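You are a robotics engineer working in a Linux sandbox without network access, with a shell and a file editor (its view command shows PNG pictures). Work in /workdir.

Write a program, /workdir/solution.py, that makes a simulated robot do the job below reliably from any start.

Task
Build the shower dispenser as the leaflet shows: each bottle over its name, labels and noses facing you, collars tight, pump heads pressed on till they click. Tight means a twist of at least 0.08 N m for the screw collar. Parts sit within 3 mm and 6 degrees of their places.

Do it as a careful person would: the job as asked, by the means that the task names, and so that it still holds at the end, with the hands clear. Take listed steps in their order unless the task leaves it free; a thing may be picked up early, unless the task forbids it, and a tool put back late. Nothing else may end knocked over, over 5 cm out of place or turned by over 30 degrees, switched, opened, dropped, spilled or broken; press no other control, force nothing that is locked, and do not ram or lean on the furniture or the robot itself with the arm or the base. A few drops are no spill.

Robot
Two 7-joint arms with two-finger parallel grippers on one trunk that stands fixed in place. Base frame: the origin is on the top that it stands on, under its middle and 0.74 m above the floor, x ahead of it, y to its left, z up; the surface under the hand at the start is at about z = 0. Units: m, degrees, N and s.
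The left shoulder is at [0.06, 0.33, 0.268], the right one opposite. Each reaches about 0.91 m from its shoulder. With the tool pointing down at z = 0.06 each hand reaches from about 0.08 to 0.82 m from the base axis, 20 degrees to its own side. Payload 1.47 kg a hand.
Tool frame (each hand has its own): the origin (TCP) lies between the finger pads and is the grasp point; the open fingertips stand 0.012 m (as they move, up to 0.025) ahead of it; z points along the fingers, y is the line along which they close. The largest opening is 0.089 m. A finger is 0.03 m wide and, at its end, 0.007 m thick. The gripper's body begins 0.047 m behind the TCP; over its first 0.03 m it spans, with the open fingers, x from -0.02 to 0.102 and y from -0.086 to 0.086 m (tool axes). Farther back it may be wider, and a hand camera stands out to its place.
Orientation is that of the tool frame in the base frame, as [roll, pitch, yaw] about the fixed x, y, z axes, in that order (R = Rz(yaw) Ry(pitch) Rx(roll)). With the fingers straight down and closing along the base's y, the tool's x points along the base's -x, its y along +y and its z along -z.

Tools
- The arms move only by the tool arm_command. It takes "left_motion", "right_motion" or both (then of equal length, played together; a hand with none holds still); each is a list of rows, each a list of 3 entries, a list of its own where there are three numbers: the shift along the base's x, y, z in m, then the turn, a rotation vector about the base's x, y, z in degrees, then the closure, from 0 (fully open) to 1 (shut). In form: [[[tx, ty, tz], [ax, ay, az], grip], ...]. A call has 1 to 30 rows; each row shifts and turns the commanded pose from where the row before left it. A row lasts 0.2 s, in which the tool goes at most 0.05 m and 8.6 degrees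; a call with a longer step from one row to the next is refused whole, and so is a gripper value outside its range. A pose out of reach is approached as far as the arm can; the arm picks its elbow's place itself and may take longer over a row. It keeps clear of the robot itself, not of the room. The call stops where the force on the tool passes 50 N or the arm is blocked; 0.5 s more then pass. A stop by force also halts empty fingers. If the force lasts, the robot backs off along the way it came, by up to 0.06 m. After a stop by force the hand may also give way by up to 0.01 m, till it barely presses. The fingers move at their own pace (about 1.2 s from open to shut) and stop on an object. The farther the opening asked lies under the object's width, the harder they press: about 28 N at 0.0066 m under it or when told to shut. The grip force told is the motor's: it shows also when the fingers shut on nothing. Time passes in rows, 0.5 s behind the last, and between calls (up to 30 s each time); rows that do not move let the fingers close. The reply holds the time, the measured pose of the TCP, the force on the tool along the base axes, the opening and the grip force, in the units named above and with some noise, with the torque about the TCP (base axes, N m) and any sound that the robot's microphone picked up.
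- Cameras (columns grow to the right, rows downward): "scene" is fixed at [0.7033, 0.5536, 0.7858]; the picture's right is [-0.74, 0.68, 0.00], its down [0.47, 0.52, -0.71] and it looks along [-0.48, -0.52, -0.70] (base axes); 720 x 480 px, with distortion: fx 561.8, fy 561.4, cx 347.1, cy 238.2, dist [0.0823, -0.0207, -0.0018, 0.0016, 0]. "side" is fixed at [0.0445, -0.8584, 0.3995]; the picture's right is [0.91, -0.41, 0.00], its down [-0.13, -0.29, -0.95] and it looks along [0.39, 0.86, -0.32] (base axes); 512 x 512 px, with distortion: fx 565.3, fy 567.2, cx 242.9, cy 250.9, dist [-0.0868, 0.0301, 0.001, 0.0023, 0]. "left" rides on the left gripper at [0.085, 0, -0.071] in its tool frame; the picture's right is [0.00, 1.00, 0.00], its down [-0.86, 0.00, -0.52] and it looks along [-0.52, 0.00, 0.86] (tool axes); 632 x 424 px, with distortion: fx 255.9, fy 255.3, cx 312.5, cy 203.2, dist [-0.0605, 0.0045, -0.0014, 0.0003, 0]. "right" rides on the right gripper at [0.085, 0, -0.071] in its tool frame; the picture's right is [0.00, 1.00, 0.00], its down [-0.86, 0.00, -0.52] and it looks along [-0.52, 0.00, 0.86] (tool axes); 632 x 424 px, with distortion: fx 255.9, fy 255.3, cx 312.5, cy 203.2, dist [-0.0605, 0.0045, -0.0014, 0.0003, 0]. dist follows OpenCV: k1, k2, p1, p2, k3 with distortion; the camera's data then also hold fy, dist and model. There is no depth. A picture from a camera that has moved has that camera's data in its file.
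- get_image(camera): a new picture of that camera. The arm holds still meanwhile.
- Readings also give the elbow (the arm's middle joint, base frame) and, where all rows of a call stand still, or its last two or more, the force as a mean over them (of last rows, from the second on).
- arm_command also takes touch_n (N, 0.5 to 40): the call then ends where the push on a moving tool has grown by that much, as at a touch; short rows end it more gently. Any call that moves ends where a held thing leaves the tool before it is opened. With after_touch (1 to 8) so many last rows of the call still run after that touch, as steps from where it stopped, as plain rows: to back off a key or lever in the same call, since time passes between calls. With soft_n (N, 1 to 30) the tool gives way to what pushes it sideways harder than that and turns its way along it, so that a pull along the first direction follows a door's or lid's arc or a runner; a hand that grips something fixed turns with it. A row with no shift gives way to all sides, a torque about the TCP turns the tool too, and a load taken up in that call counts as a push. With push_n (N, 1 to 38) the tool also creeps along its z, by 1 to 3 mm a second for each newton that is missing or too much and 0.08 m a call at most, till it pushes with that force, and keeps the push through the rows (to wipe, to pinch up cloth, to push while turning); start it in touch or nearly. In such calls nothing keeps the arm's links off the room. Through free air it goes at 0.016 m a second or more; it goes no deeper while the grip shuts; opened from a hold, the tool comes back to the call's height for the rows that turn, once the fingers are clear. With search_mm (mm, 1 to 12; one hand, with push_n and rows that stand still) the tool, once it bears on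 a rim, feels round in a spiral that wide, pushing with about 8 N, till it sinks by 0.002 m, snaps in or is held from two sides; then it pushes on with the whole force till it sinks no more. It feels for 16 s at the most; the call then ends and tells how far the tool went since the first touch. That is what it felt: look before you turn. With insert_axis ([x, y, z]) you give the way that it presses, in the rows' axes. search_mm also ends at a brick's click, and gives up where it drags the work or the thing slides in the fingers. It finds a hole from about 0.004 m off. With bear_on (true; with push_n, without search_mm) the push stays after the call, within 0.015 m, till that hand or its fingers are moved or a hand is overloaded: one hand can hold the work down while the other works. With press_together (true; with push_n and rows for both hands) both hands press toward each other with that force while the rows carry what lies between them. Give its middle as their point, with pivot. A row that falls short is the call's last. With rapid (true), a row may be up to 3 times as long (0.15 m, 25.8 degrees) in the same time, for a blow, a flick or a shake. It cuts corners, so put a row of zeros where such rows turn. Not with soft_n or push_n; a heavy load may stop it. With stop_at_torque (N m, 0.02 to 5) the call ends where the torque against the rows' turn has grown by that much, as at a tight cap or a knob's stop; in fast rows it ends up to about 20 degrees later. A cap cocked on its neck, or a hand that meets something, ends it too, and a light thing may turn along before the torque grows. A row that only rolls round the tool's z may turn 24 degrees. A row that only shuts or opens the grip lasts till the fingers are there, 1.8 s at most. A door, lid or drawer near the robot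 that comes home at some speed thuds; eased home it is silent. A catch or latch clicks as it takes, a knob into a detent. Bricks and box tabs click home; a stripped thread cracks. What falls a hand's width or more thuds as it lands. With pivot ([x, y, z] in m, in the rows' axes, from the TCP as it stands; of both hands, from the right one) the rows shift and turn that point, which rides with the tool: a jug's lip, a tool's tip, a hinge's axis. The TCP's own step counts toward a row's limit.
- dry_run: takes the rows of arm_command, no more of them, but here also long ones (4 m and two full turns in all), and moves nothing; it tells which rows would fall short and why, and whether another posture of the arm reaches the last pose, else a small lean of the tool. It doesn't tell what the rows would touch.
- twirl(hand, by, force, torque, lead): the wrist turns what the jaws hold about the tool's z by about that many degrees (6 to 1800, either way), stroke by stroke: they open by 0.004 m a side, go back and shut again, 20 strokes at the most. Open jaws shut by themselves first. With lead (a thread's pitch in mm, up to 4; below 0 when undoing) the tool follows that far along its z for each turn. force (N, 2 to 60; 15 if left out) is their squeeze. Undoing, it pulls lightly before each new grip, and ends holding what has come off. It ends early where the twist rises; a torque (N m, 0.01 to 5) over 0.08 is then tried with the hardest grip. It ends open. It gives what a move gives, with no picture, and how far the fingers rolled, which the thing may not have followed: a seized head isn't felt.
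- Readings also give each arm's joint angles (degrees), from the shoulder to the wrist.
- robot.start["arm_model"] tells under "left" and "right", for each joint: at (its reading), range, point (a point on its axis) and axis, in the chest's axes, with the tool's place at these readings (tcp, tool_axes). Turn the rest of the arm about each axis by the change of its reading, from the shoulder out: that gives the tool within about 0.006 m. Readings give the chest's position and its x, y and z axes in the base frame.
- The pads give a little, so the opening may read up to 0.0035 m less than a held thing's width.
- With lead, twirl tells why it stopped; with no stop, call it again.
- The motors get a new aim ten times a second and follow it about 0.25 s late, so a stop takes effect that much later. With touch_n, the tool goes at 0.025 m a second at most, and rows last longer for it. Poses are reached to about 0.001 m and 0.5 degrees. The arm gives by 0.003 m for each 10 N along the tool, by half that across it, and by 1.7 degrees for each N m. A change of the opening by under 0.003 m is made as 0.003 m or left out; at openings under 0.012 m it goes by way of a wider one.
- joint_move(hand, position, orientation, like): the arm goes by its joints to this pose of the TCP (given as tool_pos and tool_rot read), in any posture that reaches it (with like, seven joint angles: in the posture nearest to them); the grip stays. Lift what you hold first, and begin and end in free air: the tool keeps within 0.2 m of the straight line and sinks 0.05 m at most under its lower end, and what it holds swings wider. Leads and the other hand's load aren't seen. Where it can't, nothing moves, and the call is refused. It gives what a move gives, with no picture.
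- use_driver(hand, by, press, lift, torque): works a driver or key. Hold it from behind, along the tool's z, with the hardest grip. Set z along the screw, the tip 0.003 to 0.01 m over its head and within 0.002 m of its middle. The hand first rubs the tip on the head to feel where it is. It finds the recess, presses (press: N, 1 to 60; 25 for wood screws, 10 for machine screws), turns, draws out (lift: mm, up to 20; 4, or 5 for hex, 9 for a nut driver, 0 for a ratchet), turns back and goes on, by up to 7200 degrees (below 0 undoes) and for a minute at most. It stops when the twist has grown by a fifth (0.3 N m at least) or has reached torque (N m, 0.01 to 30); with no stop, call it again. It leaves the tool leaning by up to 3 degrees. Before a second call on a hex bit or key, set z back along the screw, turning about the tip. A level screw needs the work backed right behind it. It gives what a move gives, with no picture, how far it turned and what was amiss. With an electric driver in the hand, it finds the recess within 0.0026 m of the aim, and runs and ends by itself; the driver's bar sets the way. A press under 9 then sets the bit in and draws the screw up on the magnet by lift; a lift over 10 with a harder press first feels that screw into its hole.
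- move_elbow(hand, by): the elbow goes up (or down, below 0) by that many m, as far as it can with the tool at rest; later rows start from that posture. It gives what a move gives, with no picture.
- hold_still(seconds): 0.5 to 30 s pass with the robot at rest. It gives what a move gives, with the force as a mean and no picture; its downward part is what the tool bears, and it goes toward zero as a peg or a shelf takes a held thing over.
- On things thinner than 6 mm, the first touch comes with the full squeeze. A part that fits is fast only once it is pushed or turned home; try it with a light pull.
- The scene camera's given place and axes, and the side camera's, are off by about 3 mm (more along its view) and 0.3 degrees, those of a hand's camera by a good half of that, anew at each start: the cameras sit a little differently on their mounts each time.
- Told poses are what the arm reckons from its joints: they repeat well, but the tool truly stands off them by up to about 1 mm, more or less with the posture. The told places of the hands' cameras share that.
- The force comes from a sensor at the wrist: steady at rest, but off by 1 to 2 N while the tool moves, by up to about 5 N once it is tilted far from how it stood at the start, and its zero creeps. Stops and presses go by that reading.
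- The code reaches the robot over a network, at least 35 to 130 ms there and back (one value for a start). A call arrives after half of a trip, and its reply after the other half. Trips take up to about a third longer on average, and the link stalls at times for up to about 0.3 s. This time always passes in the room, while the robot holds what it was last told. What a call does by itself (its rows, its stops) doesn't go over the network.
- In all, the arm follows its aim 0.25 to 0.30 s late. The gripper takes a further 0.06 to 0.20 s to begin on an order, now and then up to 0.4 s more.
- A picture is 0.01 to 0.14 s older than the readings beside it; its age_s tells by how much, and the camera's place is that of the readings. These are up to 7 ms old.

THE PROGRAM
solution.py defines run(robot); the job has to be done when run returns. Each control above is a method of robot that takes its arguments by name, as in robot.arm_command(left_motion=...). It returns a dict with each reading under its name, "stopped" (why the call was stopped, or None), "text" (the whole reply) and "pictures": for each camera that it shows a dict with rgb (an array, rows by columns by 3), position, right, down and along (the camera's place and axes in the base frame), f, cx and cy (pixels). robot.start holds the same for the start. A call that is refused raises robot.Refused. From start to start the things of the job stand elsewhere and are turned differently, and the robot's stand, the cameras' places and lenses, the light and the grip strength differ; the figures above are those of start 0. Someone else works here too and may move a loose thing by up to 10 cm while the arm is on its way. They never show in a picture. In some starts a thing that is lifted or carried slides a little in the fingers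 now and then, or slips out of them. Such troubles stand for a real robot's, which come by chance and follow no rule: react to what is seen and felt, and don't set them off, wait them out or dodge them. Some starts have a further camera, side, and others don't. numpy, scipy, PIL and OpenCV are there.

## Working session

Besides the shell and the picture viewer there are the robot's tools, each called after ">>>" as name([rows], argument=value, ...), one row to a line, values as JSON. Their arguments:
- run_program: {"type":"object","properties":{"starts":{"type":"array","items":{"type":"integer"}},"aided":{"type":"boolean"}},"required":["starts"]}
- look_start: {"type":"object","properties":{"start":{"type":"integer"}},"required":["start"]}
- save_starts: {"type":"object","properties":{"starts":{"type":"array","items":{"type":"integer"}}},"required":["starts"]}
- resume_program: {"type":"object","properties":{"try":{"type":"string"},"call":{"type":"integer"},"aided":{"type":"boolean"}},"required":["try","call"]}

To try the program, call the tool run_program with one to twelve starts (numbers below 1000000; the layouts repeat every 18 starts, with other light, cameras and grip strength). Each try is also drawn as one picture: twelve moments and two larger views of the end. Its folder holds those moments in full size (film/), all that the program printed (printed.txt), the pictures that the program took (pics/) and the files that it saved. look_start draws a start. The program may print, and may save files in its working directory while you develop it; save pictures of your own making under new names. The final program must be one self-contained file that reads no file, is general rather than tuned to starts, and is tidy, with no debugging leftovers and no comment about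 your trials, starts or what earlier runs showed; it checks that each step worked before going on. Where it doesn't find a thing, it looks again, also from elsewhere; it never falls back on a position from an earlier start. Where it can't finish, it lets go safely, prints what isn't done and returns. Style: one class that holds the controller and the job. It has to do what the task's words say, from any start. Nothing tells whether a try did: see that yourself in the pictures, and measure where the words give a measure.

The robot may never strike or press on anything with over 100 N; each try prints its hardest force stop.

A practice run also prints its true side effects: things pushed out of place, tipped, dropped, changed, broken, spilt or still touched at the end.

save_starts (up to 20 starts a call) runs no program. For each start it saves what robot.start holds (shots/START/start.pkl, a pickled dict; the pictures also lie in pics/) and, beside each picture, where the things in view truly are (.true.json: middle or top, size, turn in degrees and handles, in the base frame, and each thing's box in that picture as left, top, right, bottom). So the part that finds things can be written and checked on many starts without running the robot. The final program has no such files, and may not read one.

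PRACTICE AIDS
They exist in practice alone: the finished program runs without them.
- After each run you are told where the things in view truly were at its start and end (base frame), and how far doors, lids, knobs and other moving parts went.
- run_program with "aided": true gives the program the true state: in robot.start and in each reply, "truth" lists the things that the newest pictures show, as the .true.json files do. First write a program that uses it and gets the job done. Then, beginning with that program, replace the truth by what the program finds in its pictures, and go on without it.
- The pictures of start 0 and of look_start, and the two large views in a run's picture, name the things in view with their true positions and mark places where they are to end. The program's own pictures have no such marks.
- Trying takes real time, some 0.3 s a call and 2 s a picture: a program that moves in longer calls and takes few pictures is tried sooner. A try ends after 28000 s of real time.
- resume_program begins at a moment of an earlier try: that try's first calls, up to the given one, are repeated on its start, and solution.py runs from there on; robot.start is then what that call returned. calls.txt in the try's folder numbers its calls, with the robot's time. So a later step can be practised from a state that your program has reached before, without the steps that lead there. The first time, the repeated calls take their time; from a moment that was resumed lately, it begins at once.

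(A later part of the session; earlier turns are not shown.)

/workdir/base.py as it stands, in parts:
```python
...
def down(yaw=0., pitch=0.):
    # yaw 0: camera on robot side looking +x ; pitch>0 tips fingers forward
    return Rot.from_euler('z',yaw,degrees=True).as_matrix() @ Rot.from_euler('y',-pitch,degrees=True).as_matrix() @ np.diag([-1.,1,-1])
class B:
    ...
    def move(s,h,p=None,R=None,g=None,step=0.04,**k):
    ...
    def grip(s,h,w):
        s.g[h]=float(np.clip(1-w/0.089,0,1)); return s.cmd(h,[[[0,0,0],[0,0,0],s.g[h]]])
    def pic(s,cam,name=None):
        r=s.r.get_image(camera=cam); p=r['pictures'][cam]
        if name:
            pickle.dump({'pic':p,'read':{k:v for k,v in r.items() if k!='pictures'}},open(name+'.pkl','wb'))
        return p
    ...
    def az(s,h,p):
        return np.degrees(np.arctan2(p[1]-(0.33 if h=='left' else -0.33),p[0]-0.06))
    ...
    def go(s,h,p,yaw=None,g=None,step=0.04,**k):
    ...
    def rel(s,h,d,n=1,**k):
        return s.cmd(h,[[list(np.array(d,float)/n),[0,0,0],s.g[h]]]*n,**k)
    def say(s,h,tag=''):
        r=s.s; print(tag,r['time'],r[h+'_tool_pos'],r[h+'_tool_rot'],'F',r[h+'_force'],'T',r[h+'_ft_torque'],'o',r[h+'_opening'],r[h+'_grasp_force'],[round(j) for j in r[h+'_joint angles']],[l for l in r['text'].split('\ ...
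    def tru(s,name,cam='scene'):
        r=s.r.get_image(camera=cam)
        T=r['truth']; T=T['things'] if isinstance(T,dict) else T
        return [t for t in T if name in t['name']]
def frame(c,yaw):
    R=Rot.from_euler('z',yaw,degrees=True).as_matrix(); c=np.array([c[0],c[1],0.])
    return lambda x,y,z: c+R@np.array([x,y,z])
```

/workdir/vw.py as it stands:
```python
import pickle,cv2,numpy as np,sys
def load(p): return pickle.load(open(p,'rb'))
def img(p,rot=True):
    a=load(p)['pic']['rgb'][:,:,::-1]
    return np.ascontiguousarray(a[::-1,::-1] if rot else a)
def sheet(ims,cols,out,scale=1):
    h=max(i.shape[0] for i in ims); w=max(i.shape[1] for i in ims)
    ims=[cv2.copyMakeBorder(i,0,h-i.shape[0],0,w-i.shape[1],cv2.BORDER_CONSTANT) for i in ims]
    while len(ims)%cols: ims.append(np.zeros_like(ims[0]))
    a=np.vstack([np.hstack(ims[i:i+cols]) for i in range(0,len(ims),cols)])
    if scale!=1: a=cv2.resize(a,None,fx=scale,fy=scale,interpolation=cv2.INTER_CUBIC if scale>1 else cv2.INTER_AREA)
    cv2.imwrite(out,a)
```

```bash
cd /workdir; cut -c1-200 runs/005_start0/printed.txt | grep -v ^stopped; python3 -c "
from vw import *
d='runs/005_start0/'
sheet([img(d+k+'.pkl') for k in 'green0 green3 cream2 cream3 brown4 bar1 bar3 bar4 bar5'.split()],3,'v/a.png',1)"; tail -1 runs/005_start0/calls.txt
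```

```text
grip 8.9 [0.3121, -0.0382, 0.044] [-179.9, -0.2, 89.2] F [0.4, -0.4, 0.2] T [0.07, 0.03, -0.11] o 0.018 27.2 [49, 5, 0, 147, 0, 28, -40] []
 10.3 [0.315, -0.0454, 0.0426] [-179.9, -0.1, 117.5] F [-1.1, -1.4, 0.2] T [-0.08, 0.07, -0.89] o 0.0303 27.9 [46, 5, 2, 147, 0, 28, -69] []
[{'name': 'slate holder', 'centre': [0.347, -0.04, 0.068], 'size': [0.25, 0.09, 0.135], 'yaw': -173.0, 'tilt': 0, 'foot_top_z': [0.0, 0.135]}]
 12.0 [0.3292, -0.0476, 0.0422] [-179.7, 0.3, 149.8] F [0.8, -3.6, -0.6] T [-0.15, 0.01, -0.96] o 0.0324 27.5 [42, 6, 4, 145, -2, 29, -102] []
[{'name': 'slate holder', 'centre': [0.355, -0.028, 0.068], 'size': [0.25, 0.09, 0.135], 'yaw': -142.0, 'tilt': 0, 'foot_top_z': [0.0, 0.135]}]
 13.5 [0.3462, -0.0395, 0.0441] [179.6, 0.0, -179.6] F [2.8, -2.0, -3.2] T [-0.09, -0.14, -0.84] o 0.0276 27.6 [38, 8, 7, 142, -2, 29, -134] []
[{'name': 'slate holder', 'centre': [0.357, -0.008, 0.068], 'size': [0.25, 0.09, 0.135], 'yaw': -105.0, 'tilt': 0, 'foot_top_z': [0.0, 0.135]}]
{'name': 'slate holder', 'centre': [0.356, -0.007, 0.068], 'size': [0.25, 0.09, 0.135], 'yaw': -104.0, 'tilt': 0, 'foot_top_z': [0.0, 0.135]}
green 28.5 [0.4017, 0.181, 0.1078] [-179.9, -0.1, -54.0] F [0.2, -0.2, 0.3] T [0.04, 0.04, 0.0] o 0.0459 27.6 [0, -8, 24, 147, 5, 40, -34] []
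held 32.1 [0.4024, 0.1809, 0.2696] [-179.9, -0.1, -54.0] F [0.0, -0.2, -0.4] T [0.04, 0.01, 0.0] o 0.0459 27.7 [-1, -22, 22, 130, 8, 70, -38] []
above 35.8 [0.3717, 0.0576, 0.1453] [-179.9, 0.1, -104.0] F [0.1, 0.1, -0.6] T [-0.01, 0.02, 0.0] o 0.0459 27.1 [12, -5, 29, 136, 3, 48, -65] []
down 38.4 [0.3722, 0.0576, 0.114] [-180.0, 0.1, -104.0] F [-0.1, 0.1, 0.8] T [0.04, 0.05, 0.0] o 0.0459 27.6 [12, 0, 29, 138, 0, 42, -63] ["stopped in row 10 (left hand): the force on the tool changed
[{'name': 'square green bottle', 'centre': [0.372, 0.057, 0.082], 'size': [0.046, 0.046, 0.135], 'yaw': -104.0, 'tilt': 0, 'foot_top_z': [0.014, 0.149]}]
cream 51.0 [0.4872, 0.2618, 0.1001] [179.9, 0.1, 19.1] F [-0.3, 0.2, 2.0] T [0.01, 0.03, 0.0] o 0.0459 27.4 [-10, 5, 19, 135, -2, 41, 30] []
held 53.9 [0.4867, 0.262, 0.2691] [-179.8, -0.3, 18.6] F [0.0, -0.4, -0.5] T [0.06, 0.01, 0.01] o 0.0459 27.5 [-10, -9, 18, 120, 3, 69, 26] []
above 57.6 [0.3557, -0.0072, 0.1451] [179.8, -0.2, 76.4] F [0.4, -0.1, -0.7] T [0.02, 0.05, -0.01] o 0.0459 27.0 [-5, 4, 54, 129, -4, 49, 128] []
down 60.2 [0.3555, -0.0067, 0.1142] [179.9, -0.1, 76.4] F [0.1, -0.3, 0.5] T [-0.03, 0.09, 0.0] o 0.0459 27.3 [-3, 9, 52, 131, -10, 44, 133] ["stopped in row 10 (left hand): the force on the tool chan
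[{'name': 'square cream bottle', 'centre': [0.356, -0.006, 0.082], 'size': [0.046, 0.046, 0.135], 'yaw': -104.0, 'tilt': 0, 'foot_top_z': [0.014, 0.149]}]
brown 72.2 [0.3777, 0.3699, 0.109] [-179.8, 0.0, -62.1] F [0.3, 0.0, 0.0] T [0.02, 0.04, 0.02] o 0.0459 27.2 [9, -19, -17, 157, -8, 41, -63] []
held 75.0 [0.3786, 0.3691, 0.2697] [179.8, 0.2, -61.6] F [0.2, -0.1, -0.8] T [0.02, 0.03, 0.0] o 0.0459 27.1 [9, -32, -13, 138, -7, 73, -62] []
above 80.3 [0.3405, -0.0714, 0.1455] [180.0, -0.2, -104.1] F [0.1, -0.5, -0.5] T [0.08, 0.01, 0.01] o 0.0459 26.8 [36, 10, 20, 120, -4, 51, -46] []
down 82.7 [0.3401, -0.0719, 0.12] [180.0, 0.1, -104.0] F [0.1, -0.2, 0.5] T [0.02, 0.05, 0.01] o 0.0459 26.7 [36, 12, 20, 121, -6, 47, -45] ["stopped in row 8 (left hand): the force on the tool change
[{'name': 'square brown bottle', 'centre': [0.34, -0.072, 0.082], 'size': [0.046, 0.046, 0.135], 'yaw': -104.0, 'tilt': 0, 'foot_top_z': [0.014, 0.149]}]
bar 94.2 [0.3048, 0.2896, 0.0354] [-179.9, -0.1, -90.8] F [0.3, -0.3, 0.1] T [0.07, 0.02, 0.01] o 0.0399 28.3 [18, -18, -12, 174, -8, 24, -76] []
held 97.1 [0.3046, 0.2903, 0.2196] [179.9, -0.2, -91.2] F [0.2, -0.1, -0.7] T [0.03, 0.03, 0.01] o 0.0399 28.0 [19, -47, -8, 156, -6, 71, -76] []
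down 107.0 [0.356, -0.0083, 0.1401] [-179.8, -0.1, -103.9] F [0.4, 0.0, -0.3] T [0.03, 0.06, 0.02] o 0.0399 27.9 [34, 3, 15, 129, -1, 48, -54] ["stopped in row 23 (left hand): the force on the tool ch
[{'name': 'locking bar', 'centre': [0.356, -0.008, 0.125], 'size': [0.244, 0.04, 0.008], 'yaw': -104.0, 'tilt': 0, 'foot_top_z': [0.121, 0.129]}]
[{'name': 'locking bar', 'centre': [0.356, -0.008, 0.125], 'size': [0.244, 0.04, 0.008], 'yaw': -104.0, 'tilt': 0, 'foot_top_z': [0.121, 0.129]}]
90 112.3 s arm_command
```

View /workdir/v/a.png

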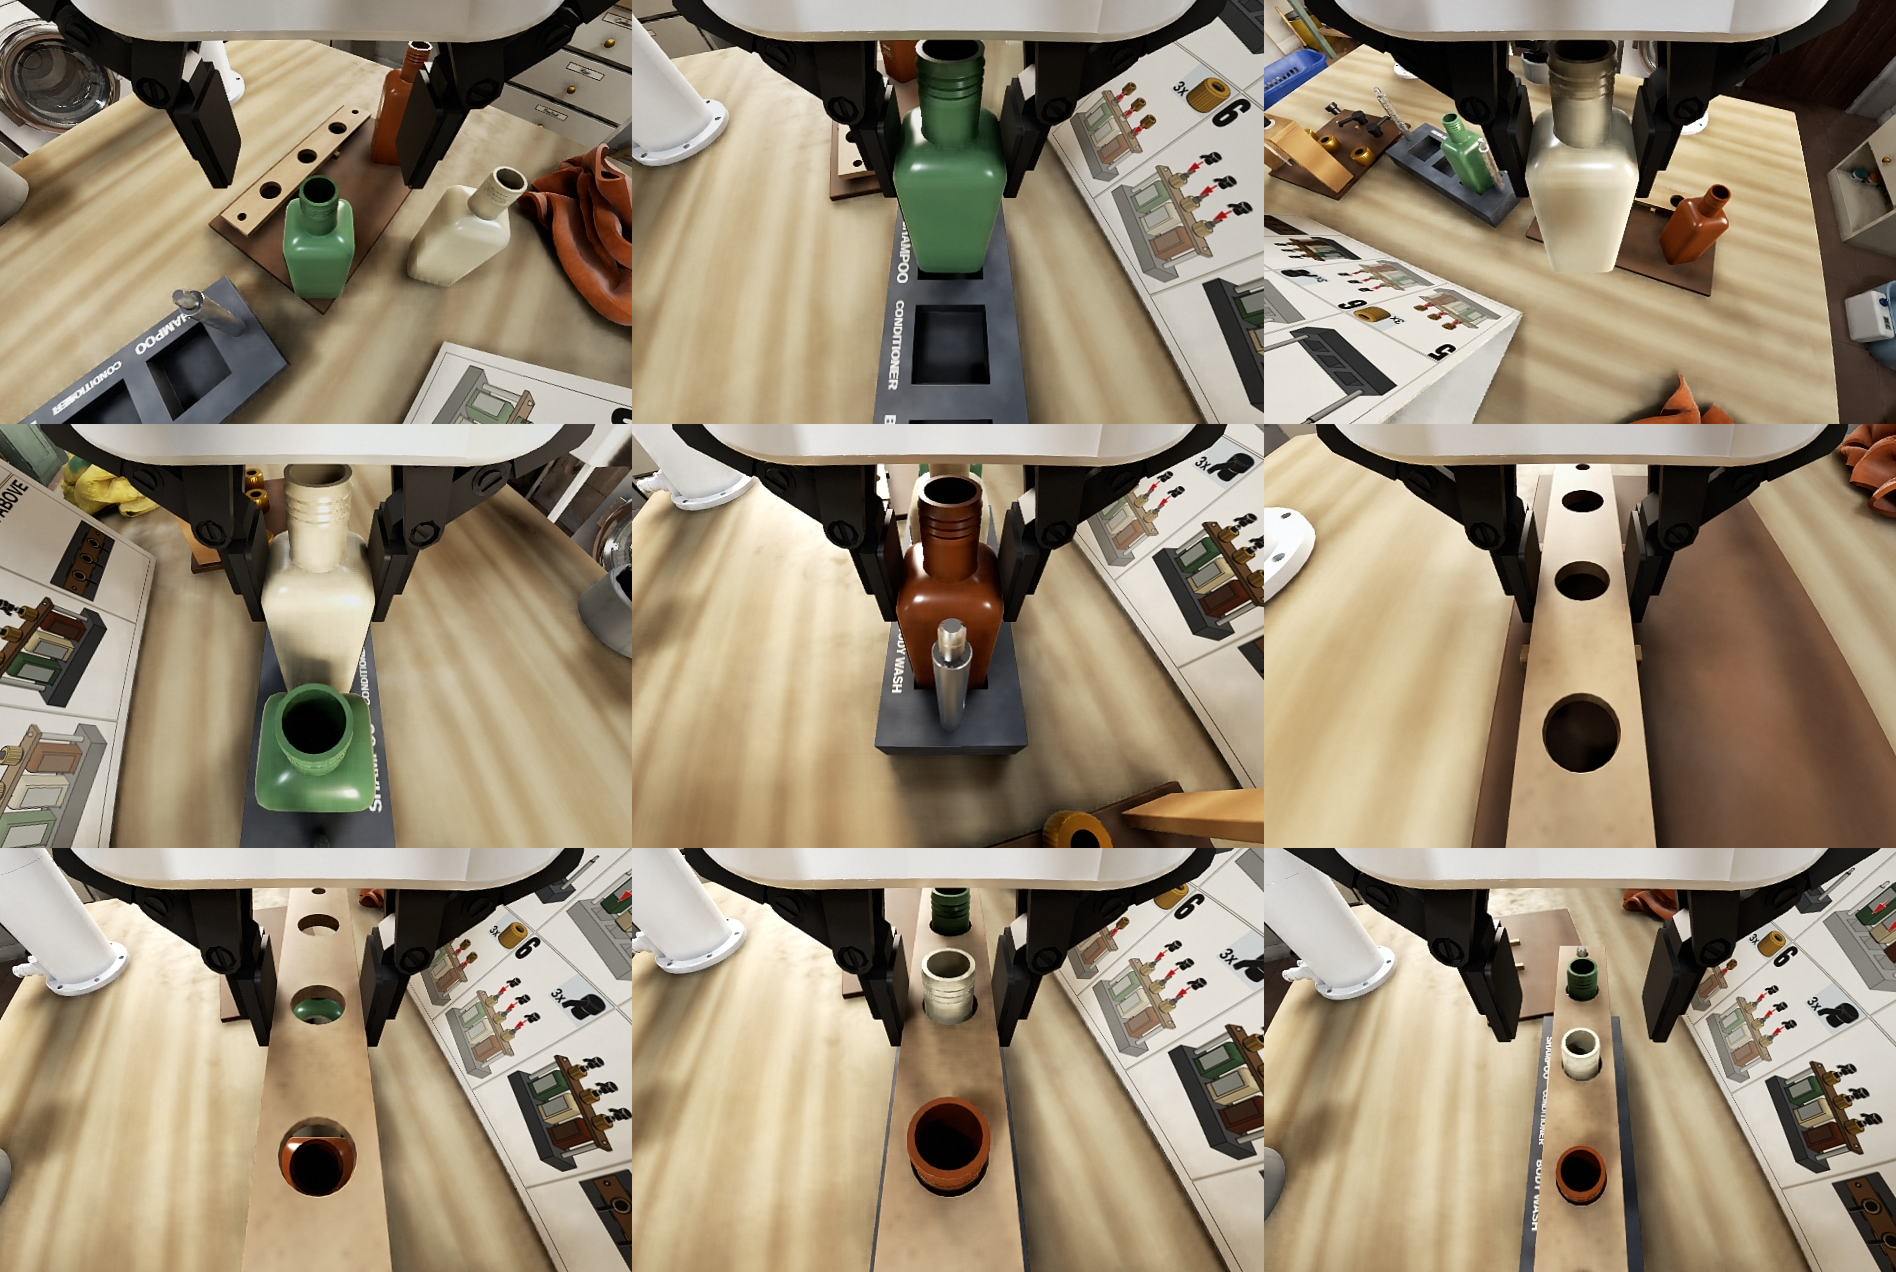

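```bash
cd /workdir
cat base.py > solution.py; cat >> solution.py <<'E'
def run(robot):
    b=B(robot); h='right'
    t=b.tru('holder')[0]; H=frame(t['centre'],t['yaw']); hy=t['yaw']
    P=sorted(b.tru('dip'),key=lambda t:-t['centre'][1])
    for i,x in enumerate((-.066,0,.066)):
        c=P[i]['centre']
        b.go(h,[c[0],c[1],0.26],-60,g=0.65); b.go(h,[c[0],c[1],0.20]); b.pic(h,f'p{i}a')
        b.go(h,[c[0],c[1],0.161],step=0.02); b.grip(h,0); b.say(h,'pump'); 
        b.go(h,[c[0],c[1],0.32],step=0.02); b.pic(h,f'p{i}b')
        b.go(h,H(x,0,0.32),-60); b.go(h,H(x,0,0.305),-60); b.pic(h,f'p{i}c')
        b.rel(h,[0,0,-0.075],8); b.say(h); b.pic(h,f'p{i}d')
        b.rel(h,[0,0,-0.06],15,touch_n=3); b.say(h,'down'); 
        b.grip(h,0.03); b.rel(h,[0,0,0.05],2); b.pic(h,f'p{i}e')
    print(b.tru('dip'))
    C=sorted(b.tru('collar','side'),key=lambda t:-t['centre'][1])
    for i,x in enumerate((-.066,0,.066)):
        c=C[i]['centre']
        b.go(h,[c[0],c[1],0.25],-10,g=0.45); b.go(h,[c[0],c[1],0.09]); b.pic(h,f'c{i}a')
        b.go(h,[c[0],c[1],0.039],step=0.02); b.grip(h,0); b.say(h,'collar');  b.pic(h,f'c{i}b')
        b.go(h,[c[0],c[1],0.25]); b.go(h,H(x,0,0.25),-60); b.go(h,H(x,0,0.22),-60); b.pic(h,f'c{i}c')
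        b.rel(h,[0,0,-0.07],20,touch_n=3); b.say(h,'down'); b.pic(h,f'c{i}d'); print(b.tru('collar','right')[-3:])
        for k in range(3):
            b.s=robot.twirl(hand=h,by=720,force=15,torque=0.15,lead=3); b.say(h,'twirl'); print([(t['centre'],t['yaw'],t['tilt']) for t in b.tru('collar','right')])
            if 'twist' in b.s['text']: break
        b.g[h]=0.45; b.rel(h,[0,0,0.05],2); b.pic(h,f'c{i}e')
E
```

```text
(no output)
```

>>> resume_program(try="005_start0", call=90, aided=true)

```text
start 0: the program ran to its end; ended at 551 s after 115 calls; force stops 2, the hardest at 50 N; side effects: none; picture: runs/006_start0/film.png
truly, at the start (base frame, m): slate holder middle [0.345, -0.038, 0.068], turned 179.0 degrees; square green bottle middle [0.402, 0.181, 0.076], turned -54.0 degrees; square cream bottle middle [0.487, 0.262, 0.068], turned -161.0 degrees; square brown bottle middle [0.378, 0.37, 0.076], turned -62.0 degrees; locking bar middle [0.305, 0.29, 0.02], turned -91.0 degrees; dip-tube pump middle [0.44, -0.225, 0.088], turned -90.0 degrees; dip-tube pump middle [0.44, -0.28, 0.088], turned -90.0 degrees; dip-tube pump middle [0.44, -0.335, 0.088], turned -90.0 degrees; screw collar middle [0.382, -0.194, 0.019], turned -151.0 degrees; pump head middle [0.302, -0.225, 0.019], turned -90.0 degrees; screw collar middle [0.377, -0.29, 0.019], turned 87.0 degrees; pump head middle [0.308, -0.298, 0.019], turned 53.0 degrees; screw collar middle [0.377, -0.355, 0.019], turned 168.0 degrees; pump head middle [0.281, -0.397, 0.011], turned -17.0 degrees; dispenser leaflet middle [0.618, -0.016, 0.133], turned -92.0 degrees; pump board middle [0.37, -0.28, 0.065], turned -90.0 degrees
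truly, at the end (base frame, m): slate holder middle [0.356, -0.007, 0.068], turned -104.0 degrees; square green bottle middle [0.371, 0.057, 0.082], turned -105.0 degrees; square cream bottle middle [0.356, -0.007, 0.082], turned -106.0 degrees; square brown bottle middle [0.34, -0.071, 0.082], turned -102.0 degrees; locking bar middle [0.356, -0.007, 0.125], turned -103.0 degrees; dip-tube pump middle [0.371, 0.057, 0.107], turned -91.0 degrees; dip-tube pump middle [0.357, -0.008, 0.107], turned -95.0 degrees; dip-tube pump middle [0.341, -0.071, 0.107], turned -88.0 degrees; screw collar middle [0.371, 0.057, 0.152], turned 122.0 degrees; pump head middle [0.304, -0.225, 0.019], turned -90.0 degrees; screw collar middle [0.356, -0.007, 0.152], turned 178.0 degrees; pump head middle [0.31, -0.297, 0.019], turned 53.0 degrees; screw collar middle [0.34, -0.071, 0.143], turned 120.0 degrees; pump head middle [0.279, -0.399, 0.009], turned -22.0 degrees; pump board middle [0.372, -0.279, 0.065], turned -90.0 degrees; bottle board middle [0.35, 0.289, 0.008], turned -91.0 degrees
20.0', 'strokes: 5']
[([0.371, 0.057, 0.152], 122.0, 0), ([0.356, -0.007, 0.152], 178.0, 0), ([0.379, -0.354, 0.019], 168.0, 0)]
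twirl 445.8 [0.3583, -0.0069, 0.1904] [180.0, -0.6, -100.2] F [-0.3, 0.5, 0.3] T [-0.06, -0.04, 0.0] o 0.0141 0.1 [22, -3, 26, 126, 1, 57, 147] ['stops so far: 1, the hardest at 50 N', 'fingers rolled: 720.0', 'strokes: 5']
[([0.371, 0.057, 0.152], 122.0, 0), ([0.356, -0.007, 0.152], 178.0, 0), ([0.379, -0.354, 0.019], 168.0, 0)]
stopped stopped in row 3 (right hand): the force on the tool passed its limit at 50 N (the readings are from after the stop); the commanded pose is now the measured one
collar 459.5 [0.377, -0.3547, 0.0482] [-180.0, 0.1, 170.1] F [0.3, -0.1, 1.0] T [-0.01, 0.03, 0.0] o 0.0321 27.6 [62, -18, -73, 158, -35, 32, -150] ['stops so far: 2, the hardest at 50 N']
stopped stopped in row 13 (right hand): the force on the tool changed by as much as was asked; the commanded pose now lies on the row's line, as far along as the tool got
down 468.6 [0.3395, -0.0705, 0.1809] [179.9, 0.1, 120.1] F [-0.3, 0.6, 0.9] T [-0.01, 0.01, 0.01] o 0.0321 28.3 [54, -14, -11, 139, -3, 54, -74] ['stops so far: 2, the hardest at 50 N', "stopped in row 13 (right hand): the force on the tool changed by as much as was asked; the commanded pose now lies on the row's line, as far along as the tool got"]
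[{'name': 'screw collar', 'centre': [0.371, 0.057, 0.152], 'size': [0.032, 0.032, 0.023], 'yaw': 122.0, 'tilt': 0, 'foot_top_z': [0.141, 0.163]}, {'name': 'screw collar', 'centre': [0.356, -0.007, 0.152], 'size': [0.032, 0.032, 0.023], 'yaw': 178.0, 'tilt': 0, 'foot_top_z': [0.141, 0.163]}, {'name': 'screw collar', 'centre': [0.34, -0.073, 0.152], 'size': [0.032, 0.032, 0.023], 'yaw': 118.0, 'tilt': 0, 'foot_top_z': [0.141, 0.163]}]
twirl 511.9 [0.3403, -0.0719, 0.1753] [179.8, 0.3, -60.6] F [-0.2, 0.2, -0.2] T [-0.02, -0.03, 0.0] o 0.048 0.0 [20, -14, 22, 140, 7, 54, 98] ['stops so far: 2, the hardest at 50 N', 'fingers rolled: 720.0', 'strokes: 5']
[([0.371, 0.057, 0.152], 122.0, 0), ([0.356, -0.007, 0.152], 178.0, 0), ([0.34, -0.072, 0.146], 117.0, 0)]
twirl 549.5 [0.3401, -0.071, 0.1729] [-179.7, 0.1, -9.8] F [-0.2, 0.4, 0.1] T [-0.06, -0.02, 0.0] o 0.0477 0.0 [22, -14, 20, 140, 6, 53, 48] ['stops so far: 2, the hardest at 50 N', 'fingers rolled: 345.0', 'strokes: 4', 'stopped: the twist at the wrist rose to the torque asked for']
[([0.371, 0.057, 0.152], 122.0, 0), ([0.356, -0.007, 0.152], 178.0, 0), ([0.34, -0.071, 0.143], 120.0, 0)]
```

```bash
cd /workdir; d=$(ls -d runs/* | tail -1); echo $d; sed "s/'name': //g;s/'size': \[[^]]*\], //g;s/: the force on the tool changed by.*//" $d/printed.txt | cut -c1-520  | grep -v ^stopped; tail -1 $d/calls.txt
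```

```text
runs/006_start0
pump 119.2 [0.4397, -0.2247, 0.1612] [179.8, -0.1, 119.9] F [0.2, 0.0, 0.6] T [-0.01, 0.03, 0.01] o 0.0141 27.9 [18, -9, -3, 139, 0, 50, -104] []
 127.0 [0.3727, 0.0556, 0.2298] [-180.0, 0.0, 120.0] F [0.1, 0.1, 0.5] T [-0.02, 0.0, 0.01] o 0.0141 28.3 [32, 5, 19, 110, -2, 64, -68] []
down 130.4 [0.3722, 0.0563, 0.1819] [-180.0, 0.0, 120.0] F [0.3, 0.3, 0.8] T [0.03, 0.02, 0.01] o 0.0141 28.1 [32, 8, 19, 115, -3, 57, -66] ["stopped in row 14 (right hand)
pump 139.5 [0.4401, -0.2798, 0.1603] [179.6, -0.1, 120.1] F [0.1, 0.1, 0.2] T [-0.01, 0.01, 0.0] o 0.0141 27.9 [14, -12, -6, 141, -1, 50, -112] []
 147.2 [0.3563, -0.0079, 0.2307] [180.0, 0.1, 120.0] F [0.1, 0.2, 0.2] T [-0.02, 0.01, 0.02] o 0.0141 27.8 [28, -6, 19, 123, 2, 63, -74] []
down 150.9 [0.3559, -0.0074, 0.1795] [179.9, 0.1, 120.0] F [0.0, 0.6, 1.2] T [-0.02, -0.01, 0.0] o 0.0141 27.9 [28, -3, 19, 128, 1, 54, -73] ["stopped in row 15 (right hand)
pump 159.2 [0.4388, -0.3352, 0.1606] [179.9, -0.1, 120.0] F [0.4, 0.2, 0.2] T [-0.03, 0.03, 0.02] o 0.0141 28.0 [11, -12, -12, 142, -3, 50, -118] []
 167.7 [0.3398, -0.0712, 0.2299] [-180.0, 0.0, 120.0] F [0.2, 0.3, 0.1] T [-0.04, 0.04, 0.01] o 0.0141 27.9 [25, -18, 16, 134, 5, 63, -82] []
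down 171.3 [0.3405, -0.0714, 0.1797] [-180.0, 0.0, 120.0] F [0.0, 0.2, 0.8] T [-0.04, 0.0, 0.01] o 0.0141 28.1 [25, -14, 17, 140, 5, 54, -81] ["stopped in row 15 (right hand)
[{'dip-tube pump', 'centre': [0.372, 0.056, 0.107], 'yaw': -88.0, 'tilt': 0, 'foot_top_z': [0.031, 0.183]}, {'dip-tube pump', 'centre': [0.356, -0.007, 0.107], 'yaw': -90.0, 'tilt': 0, 'foot_top_z': [0.031, 0.183]}, {'dip-tube pump', 'centre': [0.34, -0.072, 0.107], 'yaw': -90.0, 'tilt': 0, 'foot_top_z': [0.031, 0.183]}]
collar 180.7 [0.3873, -0.1913, 0.047] [179.5, 1.4, 169.7] F [2.2, 0.5, 15.3] T [-0.31, -0.26, 0.04] o 0.0315 28.1 [28, -1, -5, 154, -1, 26, -146] []
down 188.6 [0.3727, 0.0564, 0.1899] [-179.8, -0.1, 120.0] F [0.0, 0.2, 0.1] T [-0.03, 0.0, 0.01] o 0.0315 28.3 [34, 8, 17, 114, -2, 58, -67] ["stopped in row 11 (right hand)
[{'screw collar', 'centre': [0.371, 0.058, 0.162], 'yaw': 161.0, 'tilt': 2, 'foot_top_z': [0.15, 0.175]}, {'screw collar', 'centre': [0.379, -0.289, 0.019], 'yaw': 88.0, 'tilt': 0, 'foot_top_z': [0.008, 0.031]}, {'screw collar', 'centre': [0.379, -0.354, 0.019], 'yaw': 168.0, 'tilt': 0, 'foot_top_z': [0.008, 0.031]}]
twirl 222.8 [0.3722, 0.0573, 0.1898] [180.0, -0.1, 79.9] F [0.0, 0.2, 0.4] T [-0.01, 0.01, 0.01] o 0.0081 27.9 [31, 8, 20, 115, -3, 58, -26] ['fingers rolled: 400.0', 'strokes: 3', 'stopped: the grip shut on nothing']
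[([0.372, 0.057, 0.152], 121.0, 0), ([0.379, -0.289, 0.019], 88.0, 0), ([0.379, -0.354, 0.019], 168.0, 0)]
twirl 262.8 [0.3719, 0.0587, 0.1898] [179.7, -0.5, -100.4] F [-0.2, 0.2, 0.2] T [-0.01, -0.02, 0.02] o 0.0141 0.0 [39, 8, 13, 114, -2, 59, 153] ['fingers rolled: 720.0', 'strokes: 5']
[([0.372, 0.057, 0.152], 121.0, 0), ([0.379, -0.289, 0.019], 88.0, 0), ([0.379, -0.354, 0.019], 168.0, 0)]
twirl 311.4 [0.3728, 0.0591, 0.1907] [179.5, -0.2, -100.8] F [0.0, 0.0, 0.0] T [0.0, 0.0, 0.01] o 0.0141 0.1 [37, 8, 14, 114, -2, 59, 153] ['fingers rolled: 720.0', 'strokes: 5']
[([0.371, 0.057, 0.152], 122.0, 0), ([0.379, -0.289, 0.019], 88.0, 0), ([0.379, -0.354, 0.019], 168.0, 0)]
collar 325.0 [0.3771, -0.2892, 0.0485] [179.8, -0.1, 170.1] F [-0.2, 0.3, 0.8] T [-0.02, -0.01, 0.01] o 0.0321 27.7 [60, -11, -56, 159, -19, 28, -150] ['stops so far: 1, the hardest at 50 N']
down 332.7 [0.3553, -0.008, 0.1909] [180.0, 0.2, 120.4] F [0.0, 0.4, 0.1] T [-0.07, 0.01, 0.02] o 0.0321 27.4 [56, -4, -8, 128, -1, 56, -72] ['stops so far: 1, the hardest at 50 N', "stopped in row 10 (right hand)
[{'screw collar', 'centre': [0.371, 0.057, 0.152], 'yaw': 122.0, 'tilt': 0, 'foot_top_z': [0.141, 0.163]}, {'screw collar', 'centre': [0.356, -0.01, 0.162], 'yaw': 38.0, 'tilt': 2, 'foot_top_z': [0.15, 0.174]}, {'screw collar', 'centre': [0.379, -0.354, 0.019], 'yaw': 168.0, 'tilt': 0, 'foot_top_z': [0.008, 0.031]}]
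twirl 355.4 [0.3556, -0.0084, 0.19] [179.8, -0.2, 80.1] F [0.1, 0.3, 0.5] T [-0.02, 0.02, 0.01] o 0.0081 27.7 [47, -4, 1, 128, 0, 56, -33] ['stops so far: 1, the hardest at 50 N', 'fingers rolled: 220.0', 'strokes: 2', 'stopped: the grip shut on nothing']
[([0.371, 0.057, 0.152], 122.0, 0), ([0.356, -0.007, 0.152], 180.0, 0), ([0.379, -0.354, 0.019], 168.0, 0)]
twirl 396.4 [0.3567, -0.0083, 0.1905] [-179.8, 0.1, -99.9] F [0.1, 0.2, -0.1] T [-0.03, 0.02, 0.0] o 0.0141 0.1 [27, -4, 20, 128, 2, 56, 146] ['stops so far: 1, the hardest at 50 N', 'fingers rolled: 720.0', 'strokes: 5']
[([0.371, 0.057, 0.152], 122.0, 0), ([0.356, -0.007, 0.152], 178.0, 0), ([0.379, -0.354, 0.019], 168.0, 0)]
twirl 445.8 [0.3583, -0.0069, 0.1904] [180.0, -0.6, -100.2] F [-0.3, 0.5, 0.3] T [-0.06, -0.04, 0.0] o 0.0141 0.1 [22, -3, 26, 126, 1, 57, 147] ['stops so far: 1, the hardest at 50 N', 'fingers rolled: 720.0', 'strokes: 5']
[([0.371, 0.057, 0.152], 122.0, 0), ([0.356, -0.007, 0.152], 178.0, 0), ([0.379, -0.354, 0.019], 168.0, 0)]
collar 459.5 [0.377, -0.3547, 0.0482] [-180.0, 0.1, 170.1] F [0.3, -0.1, 1.0] T [-0.01, 0.03, 0.0] o 0.0321 27.6 [62, -18, -73, 158, -35, 32, -150] ['stops so far: 2, the hardest at 50 N']
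down 468.6 [0.3395, -0.0705, 0.1809] [179.9, 0.1, 120.1] F [-0.3, 0.6, 0.9] T [-0.01, 0.01, 0.01] o 0.0321 28.3 [54, -14, -11, 139, -3, 54, -74] ['stops so far: 2, the hardest at 50 N', "stopped in row 13 (right hand)
[{'screw collar', 'centre': [0.371, 0.057, 0.152], 'yaw': 122.0, 'tilt': 0, 'foot_top_z': [0.141, 0.163]}, {'screw collar', 'centre': [0.356, -0.007, 0.152], 'yaw': 178.0, 'tilt': 0, 'foot_top_z': [0.141, 0.163]}, {'screw collar', 'centre': [0.34, -0.073, 0.152], 'yaw': 118.0, 'tilt': 0, 'foot_top_z': [0.141, 0.163]}]
twirl 511.9 [0.3403, -0.0719, 0.1753] [179.8, 0.3, -60.6] F [-0.2, 0.2, -0.2] T [-0.02, -0.03, 0.0] o 0.048 0.0 [20, -14, 22, 140, 7, 54, 98] ['stops so far: 2, the hardest at 50 N', 'fingers rolled: 720.0', 'strokes: 5']
[([0.371, 0.057, 0.152], 122.0, 0), ([0.356, -0.007, 0.152], 178.0, 0), ([0.34, -0.072, 0.146], 117.0, 0)]
twirl 549.5 [0.3401, -0.071, 0.1729] [-179.7, 0.1, -9.8] F [-0.2, 0.4, 0.1] T [-0.06, -0.02, 0.0] o 0.0477 0.0 [22, -14, 20, 140, 6, 53, 48] ['stops so far: 2, the hardest at 50 N', 'fingers rolled: 345.0', 'strokes: 4', 'stopped: the twist at the wrist rose to the torque asked for']
[([0.371, 0.057, 0.152], 122.0, 0), ([0.356, -0.007, 0.152], 178.0, 0), ([0.34, -0.071, 0.143], 120.0, 0)]
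205 550.6 s get_image
```

```bash
cd /workdir
python3 -c "
from vw import *
d='runs/006_start0/'
sheet([img(d+k+'.pkl')[:,100:532] for k in 'p0a p0c p1d p2e c0a c1b c2c c2e'.split()],4,'v/a.png',1.1)"
cat base.py > solution.py; cat >> solution.py <<'E'
def run(robot):
    b=B(robot); h='right'; b.g[h]=0.45
    t=b.tru('holder')[0]; H=frame(t['centre'],t['yaw']); hy=t['yaw']
    b.rel(h,[0,0,0.03]); b.go(h,[0.3,-0.22,0.25],-30)
    T=[t for t in b.tru('head','right') if t['tilt']==0]
    for i,(t,x) in enumerate(zip(T,(.066,0))):
        c=frame(t['centre'],t['yaw'])(0,0.0155,0)
        d=min((abs((t['yaw']+d-b.az(h,c))%360-200),d) for d in (90,-90))[1]
        b.go(h,[c[0],c[1],0.25],t['yaw']+d,g=0.5); b.go(h,[c[0],c[1],0.09]); b.pic(h,f'h{i}a')
        b.go(h,[c[0],c[1],0.041],step=0.02,touch_n=5); b.grip(h,0); b.say(h,'head');  b.pic(h,f'h{i}b')
        b.go(h,[c[0],c[1],0.25],step=0.02); b.go(h,H(x,0,0.25),hy+d); b.go(h,H(x,0,0.222),hy+d); b.pic(h,f'h{i}c')
        b.rel(h,[0,0,-0.03],15,touch_n=3); b.say(h,'down'); b.pic(h,f'h{i}d'); print([(t['centre'],t['yaw'],t['tilt'],t['foot_top_z']) for t in b.tru('head','right')])
        if i==0:
          for k in range(9):
            b.rel(h,[0,0,-0.002],2); b.say(h,'push')
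            if b.s[h+'_force'][2]>33: break
        else:
            b.s=robot.arm_command(right_motion=[[[0,0,0],[0,0,0],1]]*10,push_n=25,search_mm=3); b.say(h,'search')
        b.pic(h,f'h{i}e'); print([(t['centre'],t['yaw'],t['tilt'],t['foot_top_z']) for t in b.tru('head','right')])
        b.grip(h,0.044); b.rel(h,[0,0,0.05],2); b.pic(h,f'h{i}f');print([(t['centre'],t['yaw'],t['tilt'],t['foot_top_z']) for t in b.tru('head','right')])
    # side views of the right hand and of the work
    b.go(h,[0.3,-0.12,0.33],0); b.go('left',[0.3,0.2,0.35],90)
    Rl=down(270,59)
    b.move('left',[0.3,0.2,0.42]); b.go('left',[0.3,0.2,0.42],270); b.move('left',[0.3,0.14,0.45],Rl); b.say('left'); b.pic('left','g0')
    b.grip(h,0.089); b.go(h,[0.3,-0.12,0.33],-90); b.pic('left','g1'); b.go(h,[0.3,-0.12,0.33],-180); b.pic('left','g2'); b.grip(h,0.024); b.pic('left','g3'); b.go(h,[0.3,-0.12,0.33],-270); b.pic('left','g4')
    for k in range(1): pickle.dump(b.s,open('last.pkl','wb'))
E
```

```text
(no output)
```

View /workdir/v/a.png

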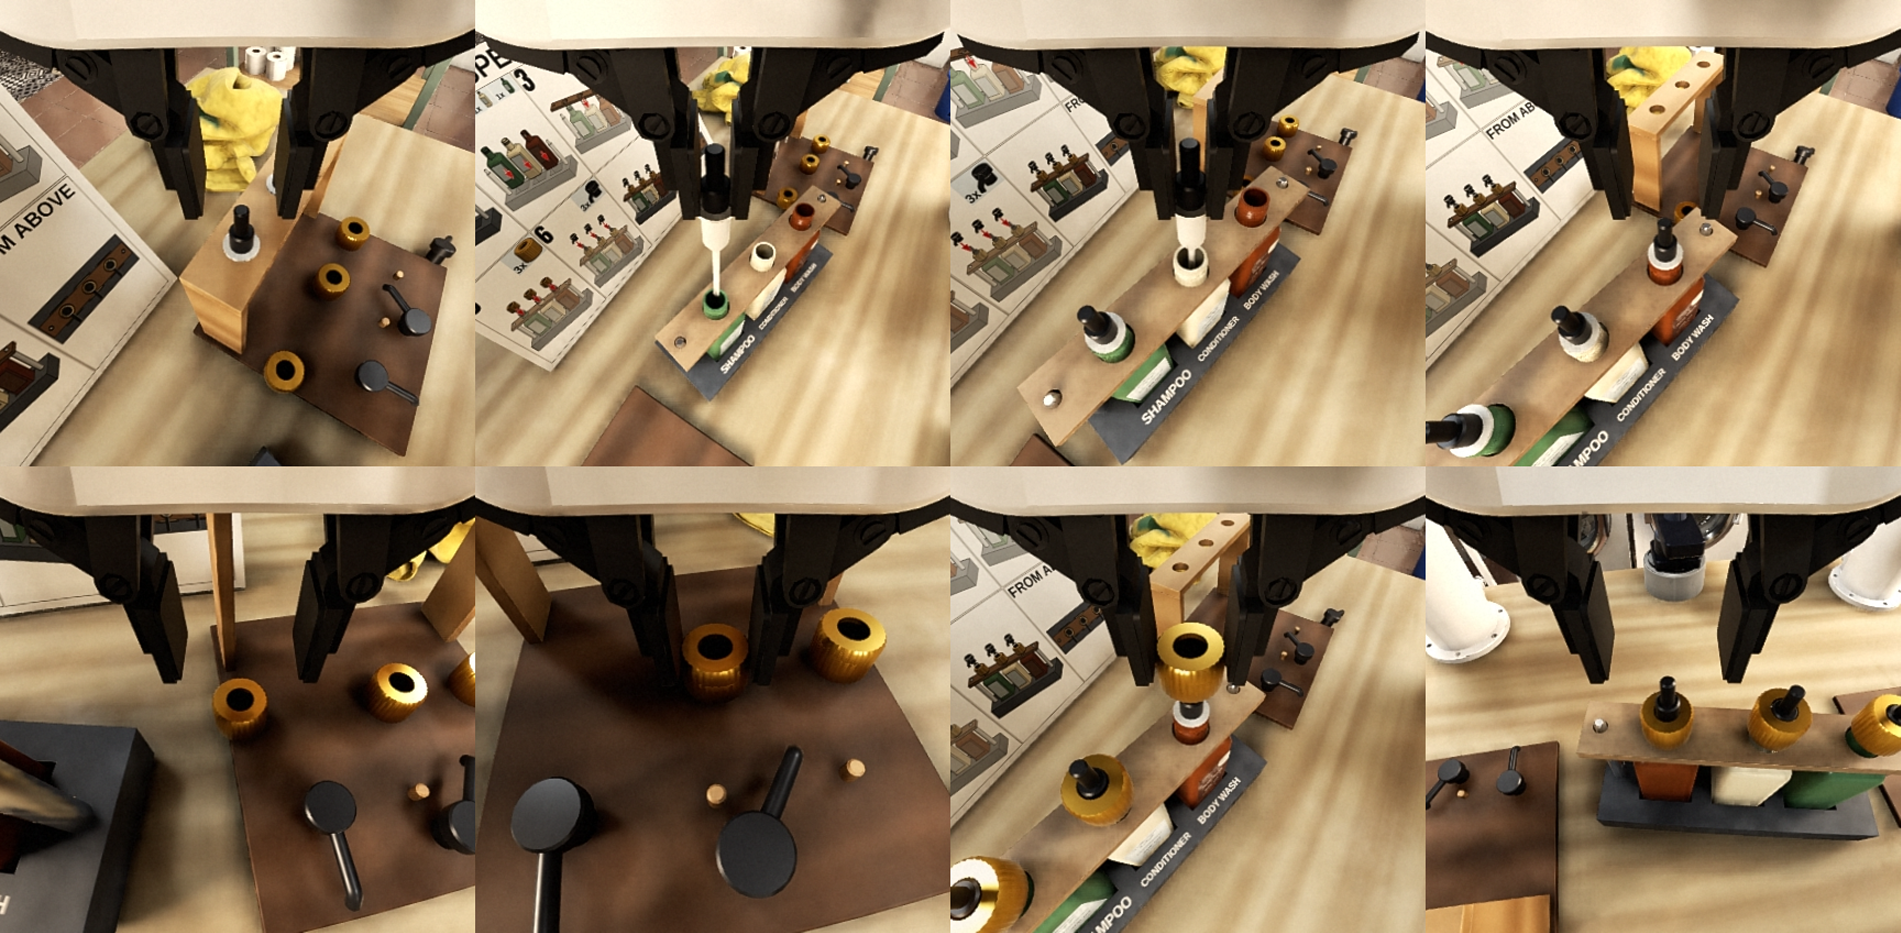

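>>> resume_program(try="006_start0", call=205, aided=true)

```text
start 0: the program ran to its end; ended at 565 s after 67 calls; force stops 0; side effects: none; picture: runs/007_start0/film.png
truly, at the start (base frame, m): slate holder middle [0.345, -0.038, 0.068], turned 179.0 degrees; square green bottle middle [0.402, 0.181, 0.076], turned -54.0 degrees; square cream bottle middle [0.487, 0.262, 0.068], turned -161.0 degrees; square brown bottle middle [0.378, 0.37, 0.076], turned -62.0 degrees; locking bar middle [0.305, 0.29, 0.02], turned -91.0 degrees; dip-tube pump middle [0.44, -0.225, 0.088], turned -90.0 degrees; dip-tube pump middle [0.44, -0.28, 0.088], turned -90.0 degrees; dip-tube pump middle [0.44, -0.335, 0.088], turned -90.0 degrees; screw collar middle [0.382, -0.194, 0.019], turned -151.0 degrees; pump head middle [0.302, -0.225, 0.019], turned -90.0 degrees; screw collar middle [0.377, -0.29, 0.019], turned 87.0 degrees; pump head middle [0.308, -0.298, 0.019], turned 53.0 degrees; screw collar middle [0.377, -0.355, 0.019], turned 168.0 degrees; pump head middle [0.281, -0.397, 0.011], turned -17.0 degrees; dispenser leaflet middle [0.618, -0.016, 0.133], turned -92.0 degrees; pump board middle [0.37, -0.28, 0.065], turned -90.0 degrees
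truly, at the end (base frame, m): slate holder middle [0.356, -0.007, 0.068], turned -104.0 degrees; square green bottle middle [0.372, 0.057, 0.082], turned -104.0 degrees; square cream bottle middle [0.357, -0.007, 0.082], turned -104.0 degrees; square brown bottle middle [0.341, -0.071, 0.082], turned -104.0 degrees; locking bar middle [0.357, -0.008, 0.125], turned -104.0 degrees; dip-tube pump middle [0.372, 0.057, 0.107], turned -61.0 degrees; dip-tube pump middle [0.357, -0.006, 0.107], turned -119.0 degrees; dip-tube pump middle [0.342, -0.07, 0.107], turned -54.0 degrees; screw collar middle [0.372, 0.057, 0.152], turned 134.0 degrees; pump head middle [0.327, -0.067, 0.188], turned -105.0 degrees; screw collar middle [0.357, -0.007, 0.152], turned 178.0 degrees; pump head middle [0.372, -0.263, 0.019], turned 75.0 degrees; screw collar middle [0.341, -0.071, 0.152], turned 73.0 degrees; pump head middle [0.282, -0.398, 0.011], turned -24.0 degrees; pump board middle [0.37, -0.281, 0.065], turned -90.0 degrees; dispenser leaflet middle [0.618, -0.016, 0.133], turned -92.0 degrees
, -19, 29, 135, 10, 62, 48] []
push 499.1 [0.3425, -0.0695, 0.2209] [-179.4, -0.3, -14.2] F [-2.3, -0.7, 18.8] T [-0.12, 0.06, 0.0] o 0.024 28.0 [11, -19, 29, 135, 10, 61, 48] []
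push 500.1 [0.343, -0.0688, 0.2205] [-179.3, -0.4, -14.3] F [-2.5, -1.6, 22.5] T [-0.15, 0.09, 0.01] o 0.024 27.5 [11, -19, 29, 135, 10, 61, 48] []
push 501.1 [0.343, -0.0685, 0.2201] [-179.2, -0.5, -14.3] F [-2.4, -2.5, 25.2] T [-0.16, 0.11, 0.0] o 0.024 28.1 [11, -19, 29, 135, 10, 61, 48] []
[([0.329, -0.065, 0.188], -106.0, 1, [0.176, 0.199]), ([0.308, -0.296, 0.019], 52.0, 0, [0.008, 0.03]), ([0.282, -0.398, 0.011], -24.0, 0, [0.0, 0.022])]
[([0.327, -0.067, 0.188], -105.0, 2, [0.177, 0.2]), ([0.308, -0.296, 0.019], 52.0, 0, [0.008, 0.03]), ([0.282, -0.398, 0.011], -24.0, 0, [0.0, 0.022])]
stopped stopped in row 3 (right hand): the force on the tool changed by as much as was asked; the commanded pose now lies on the row's line, as far along as the tool got
head 513.1 [0.2957, -0.287, 0.0427] [-180.0, -0.4, -38.0] F [0.3, 1.1, 2.9] T [0.0, -0.06, 0.01] o 0.024 28.6 [2, -23, 12, 175, 10, 27, 42] []
stopped stopped in row 5 (right hand): the held thing left the tool; the commanded pose is now the measured one
stopped stopped in row 10 (right hand): the force on the tool changed by as much as was asked; the commanded pose now lies on the row's line, as far along as the tool got
down 525.2 [0.3568, -0.0059, 0.2072] [179.9, 0.0, 166.0] F [0.1, 0.3, 0.6] T [-0.07, 0.04, 0.01] o 0.0 17.8 [49, -4, -1, 126, 0, 59, -118] ["stopped in row 10 (right hand): the force on the tool changed by as much as was asked; the commanded pose now lies on the row's line, as far along as the tool got"]
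[([0.327, -0.067, 0.188], -105.0, 2, [0.177, 0.2]), ([0.372, -0.263, 0.019], 75.0, 180, [0.008, 0.03]), ([0.282, -0.398, 0.011], -24.0, 0, [0.0, 0.022])]
search 542.6 [0.3573, -0.0033, 0.2074] [179.7, 0.2, 166.0] F [-0.6, -1.0, 8.1] T [-0.09, 0.03, 0.0] o 0.0 17.7 [48, -4, -1, 125, 0, 58, -118] ['the right tool went since the first touch: [-0.0002, 0.0023, 0.0001]']
[([0.327, -0.067, 0.188], -105.0, 2, [0.177, 0.2]), ([0.372, -0.263, 0.019], 75.0, 180, [0.008, 0.03]), ([0.282, -0.398, 0.011], -24.0, 0, [0.0, 0.022])]
[([0.327, -0.067, 0.188], -105.0, 2, [0.177, 0.2]), ([0.372, -0.263, 0.019], 75.0, 180, [0.008, 0.03]), ([0.282, -0.398, 0.011], -24.0, 0, [0.0, 0.022])]
 554.7 [0.2998, 0.1392, 0.4503] [179.4, 58.8, 89.3] F [-0.2, 1.1, 0.3] T [0.01, 0.02, 0.06] o 0.0888 0.0 [-28, -48, 11, 136, 66, 108, 80] []
```

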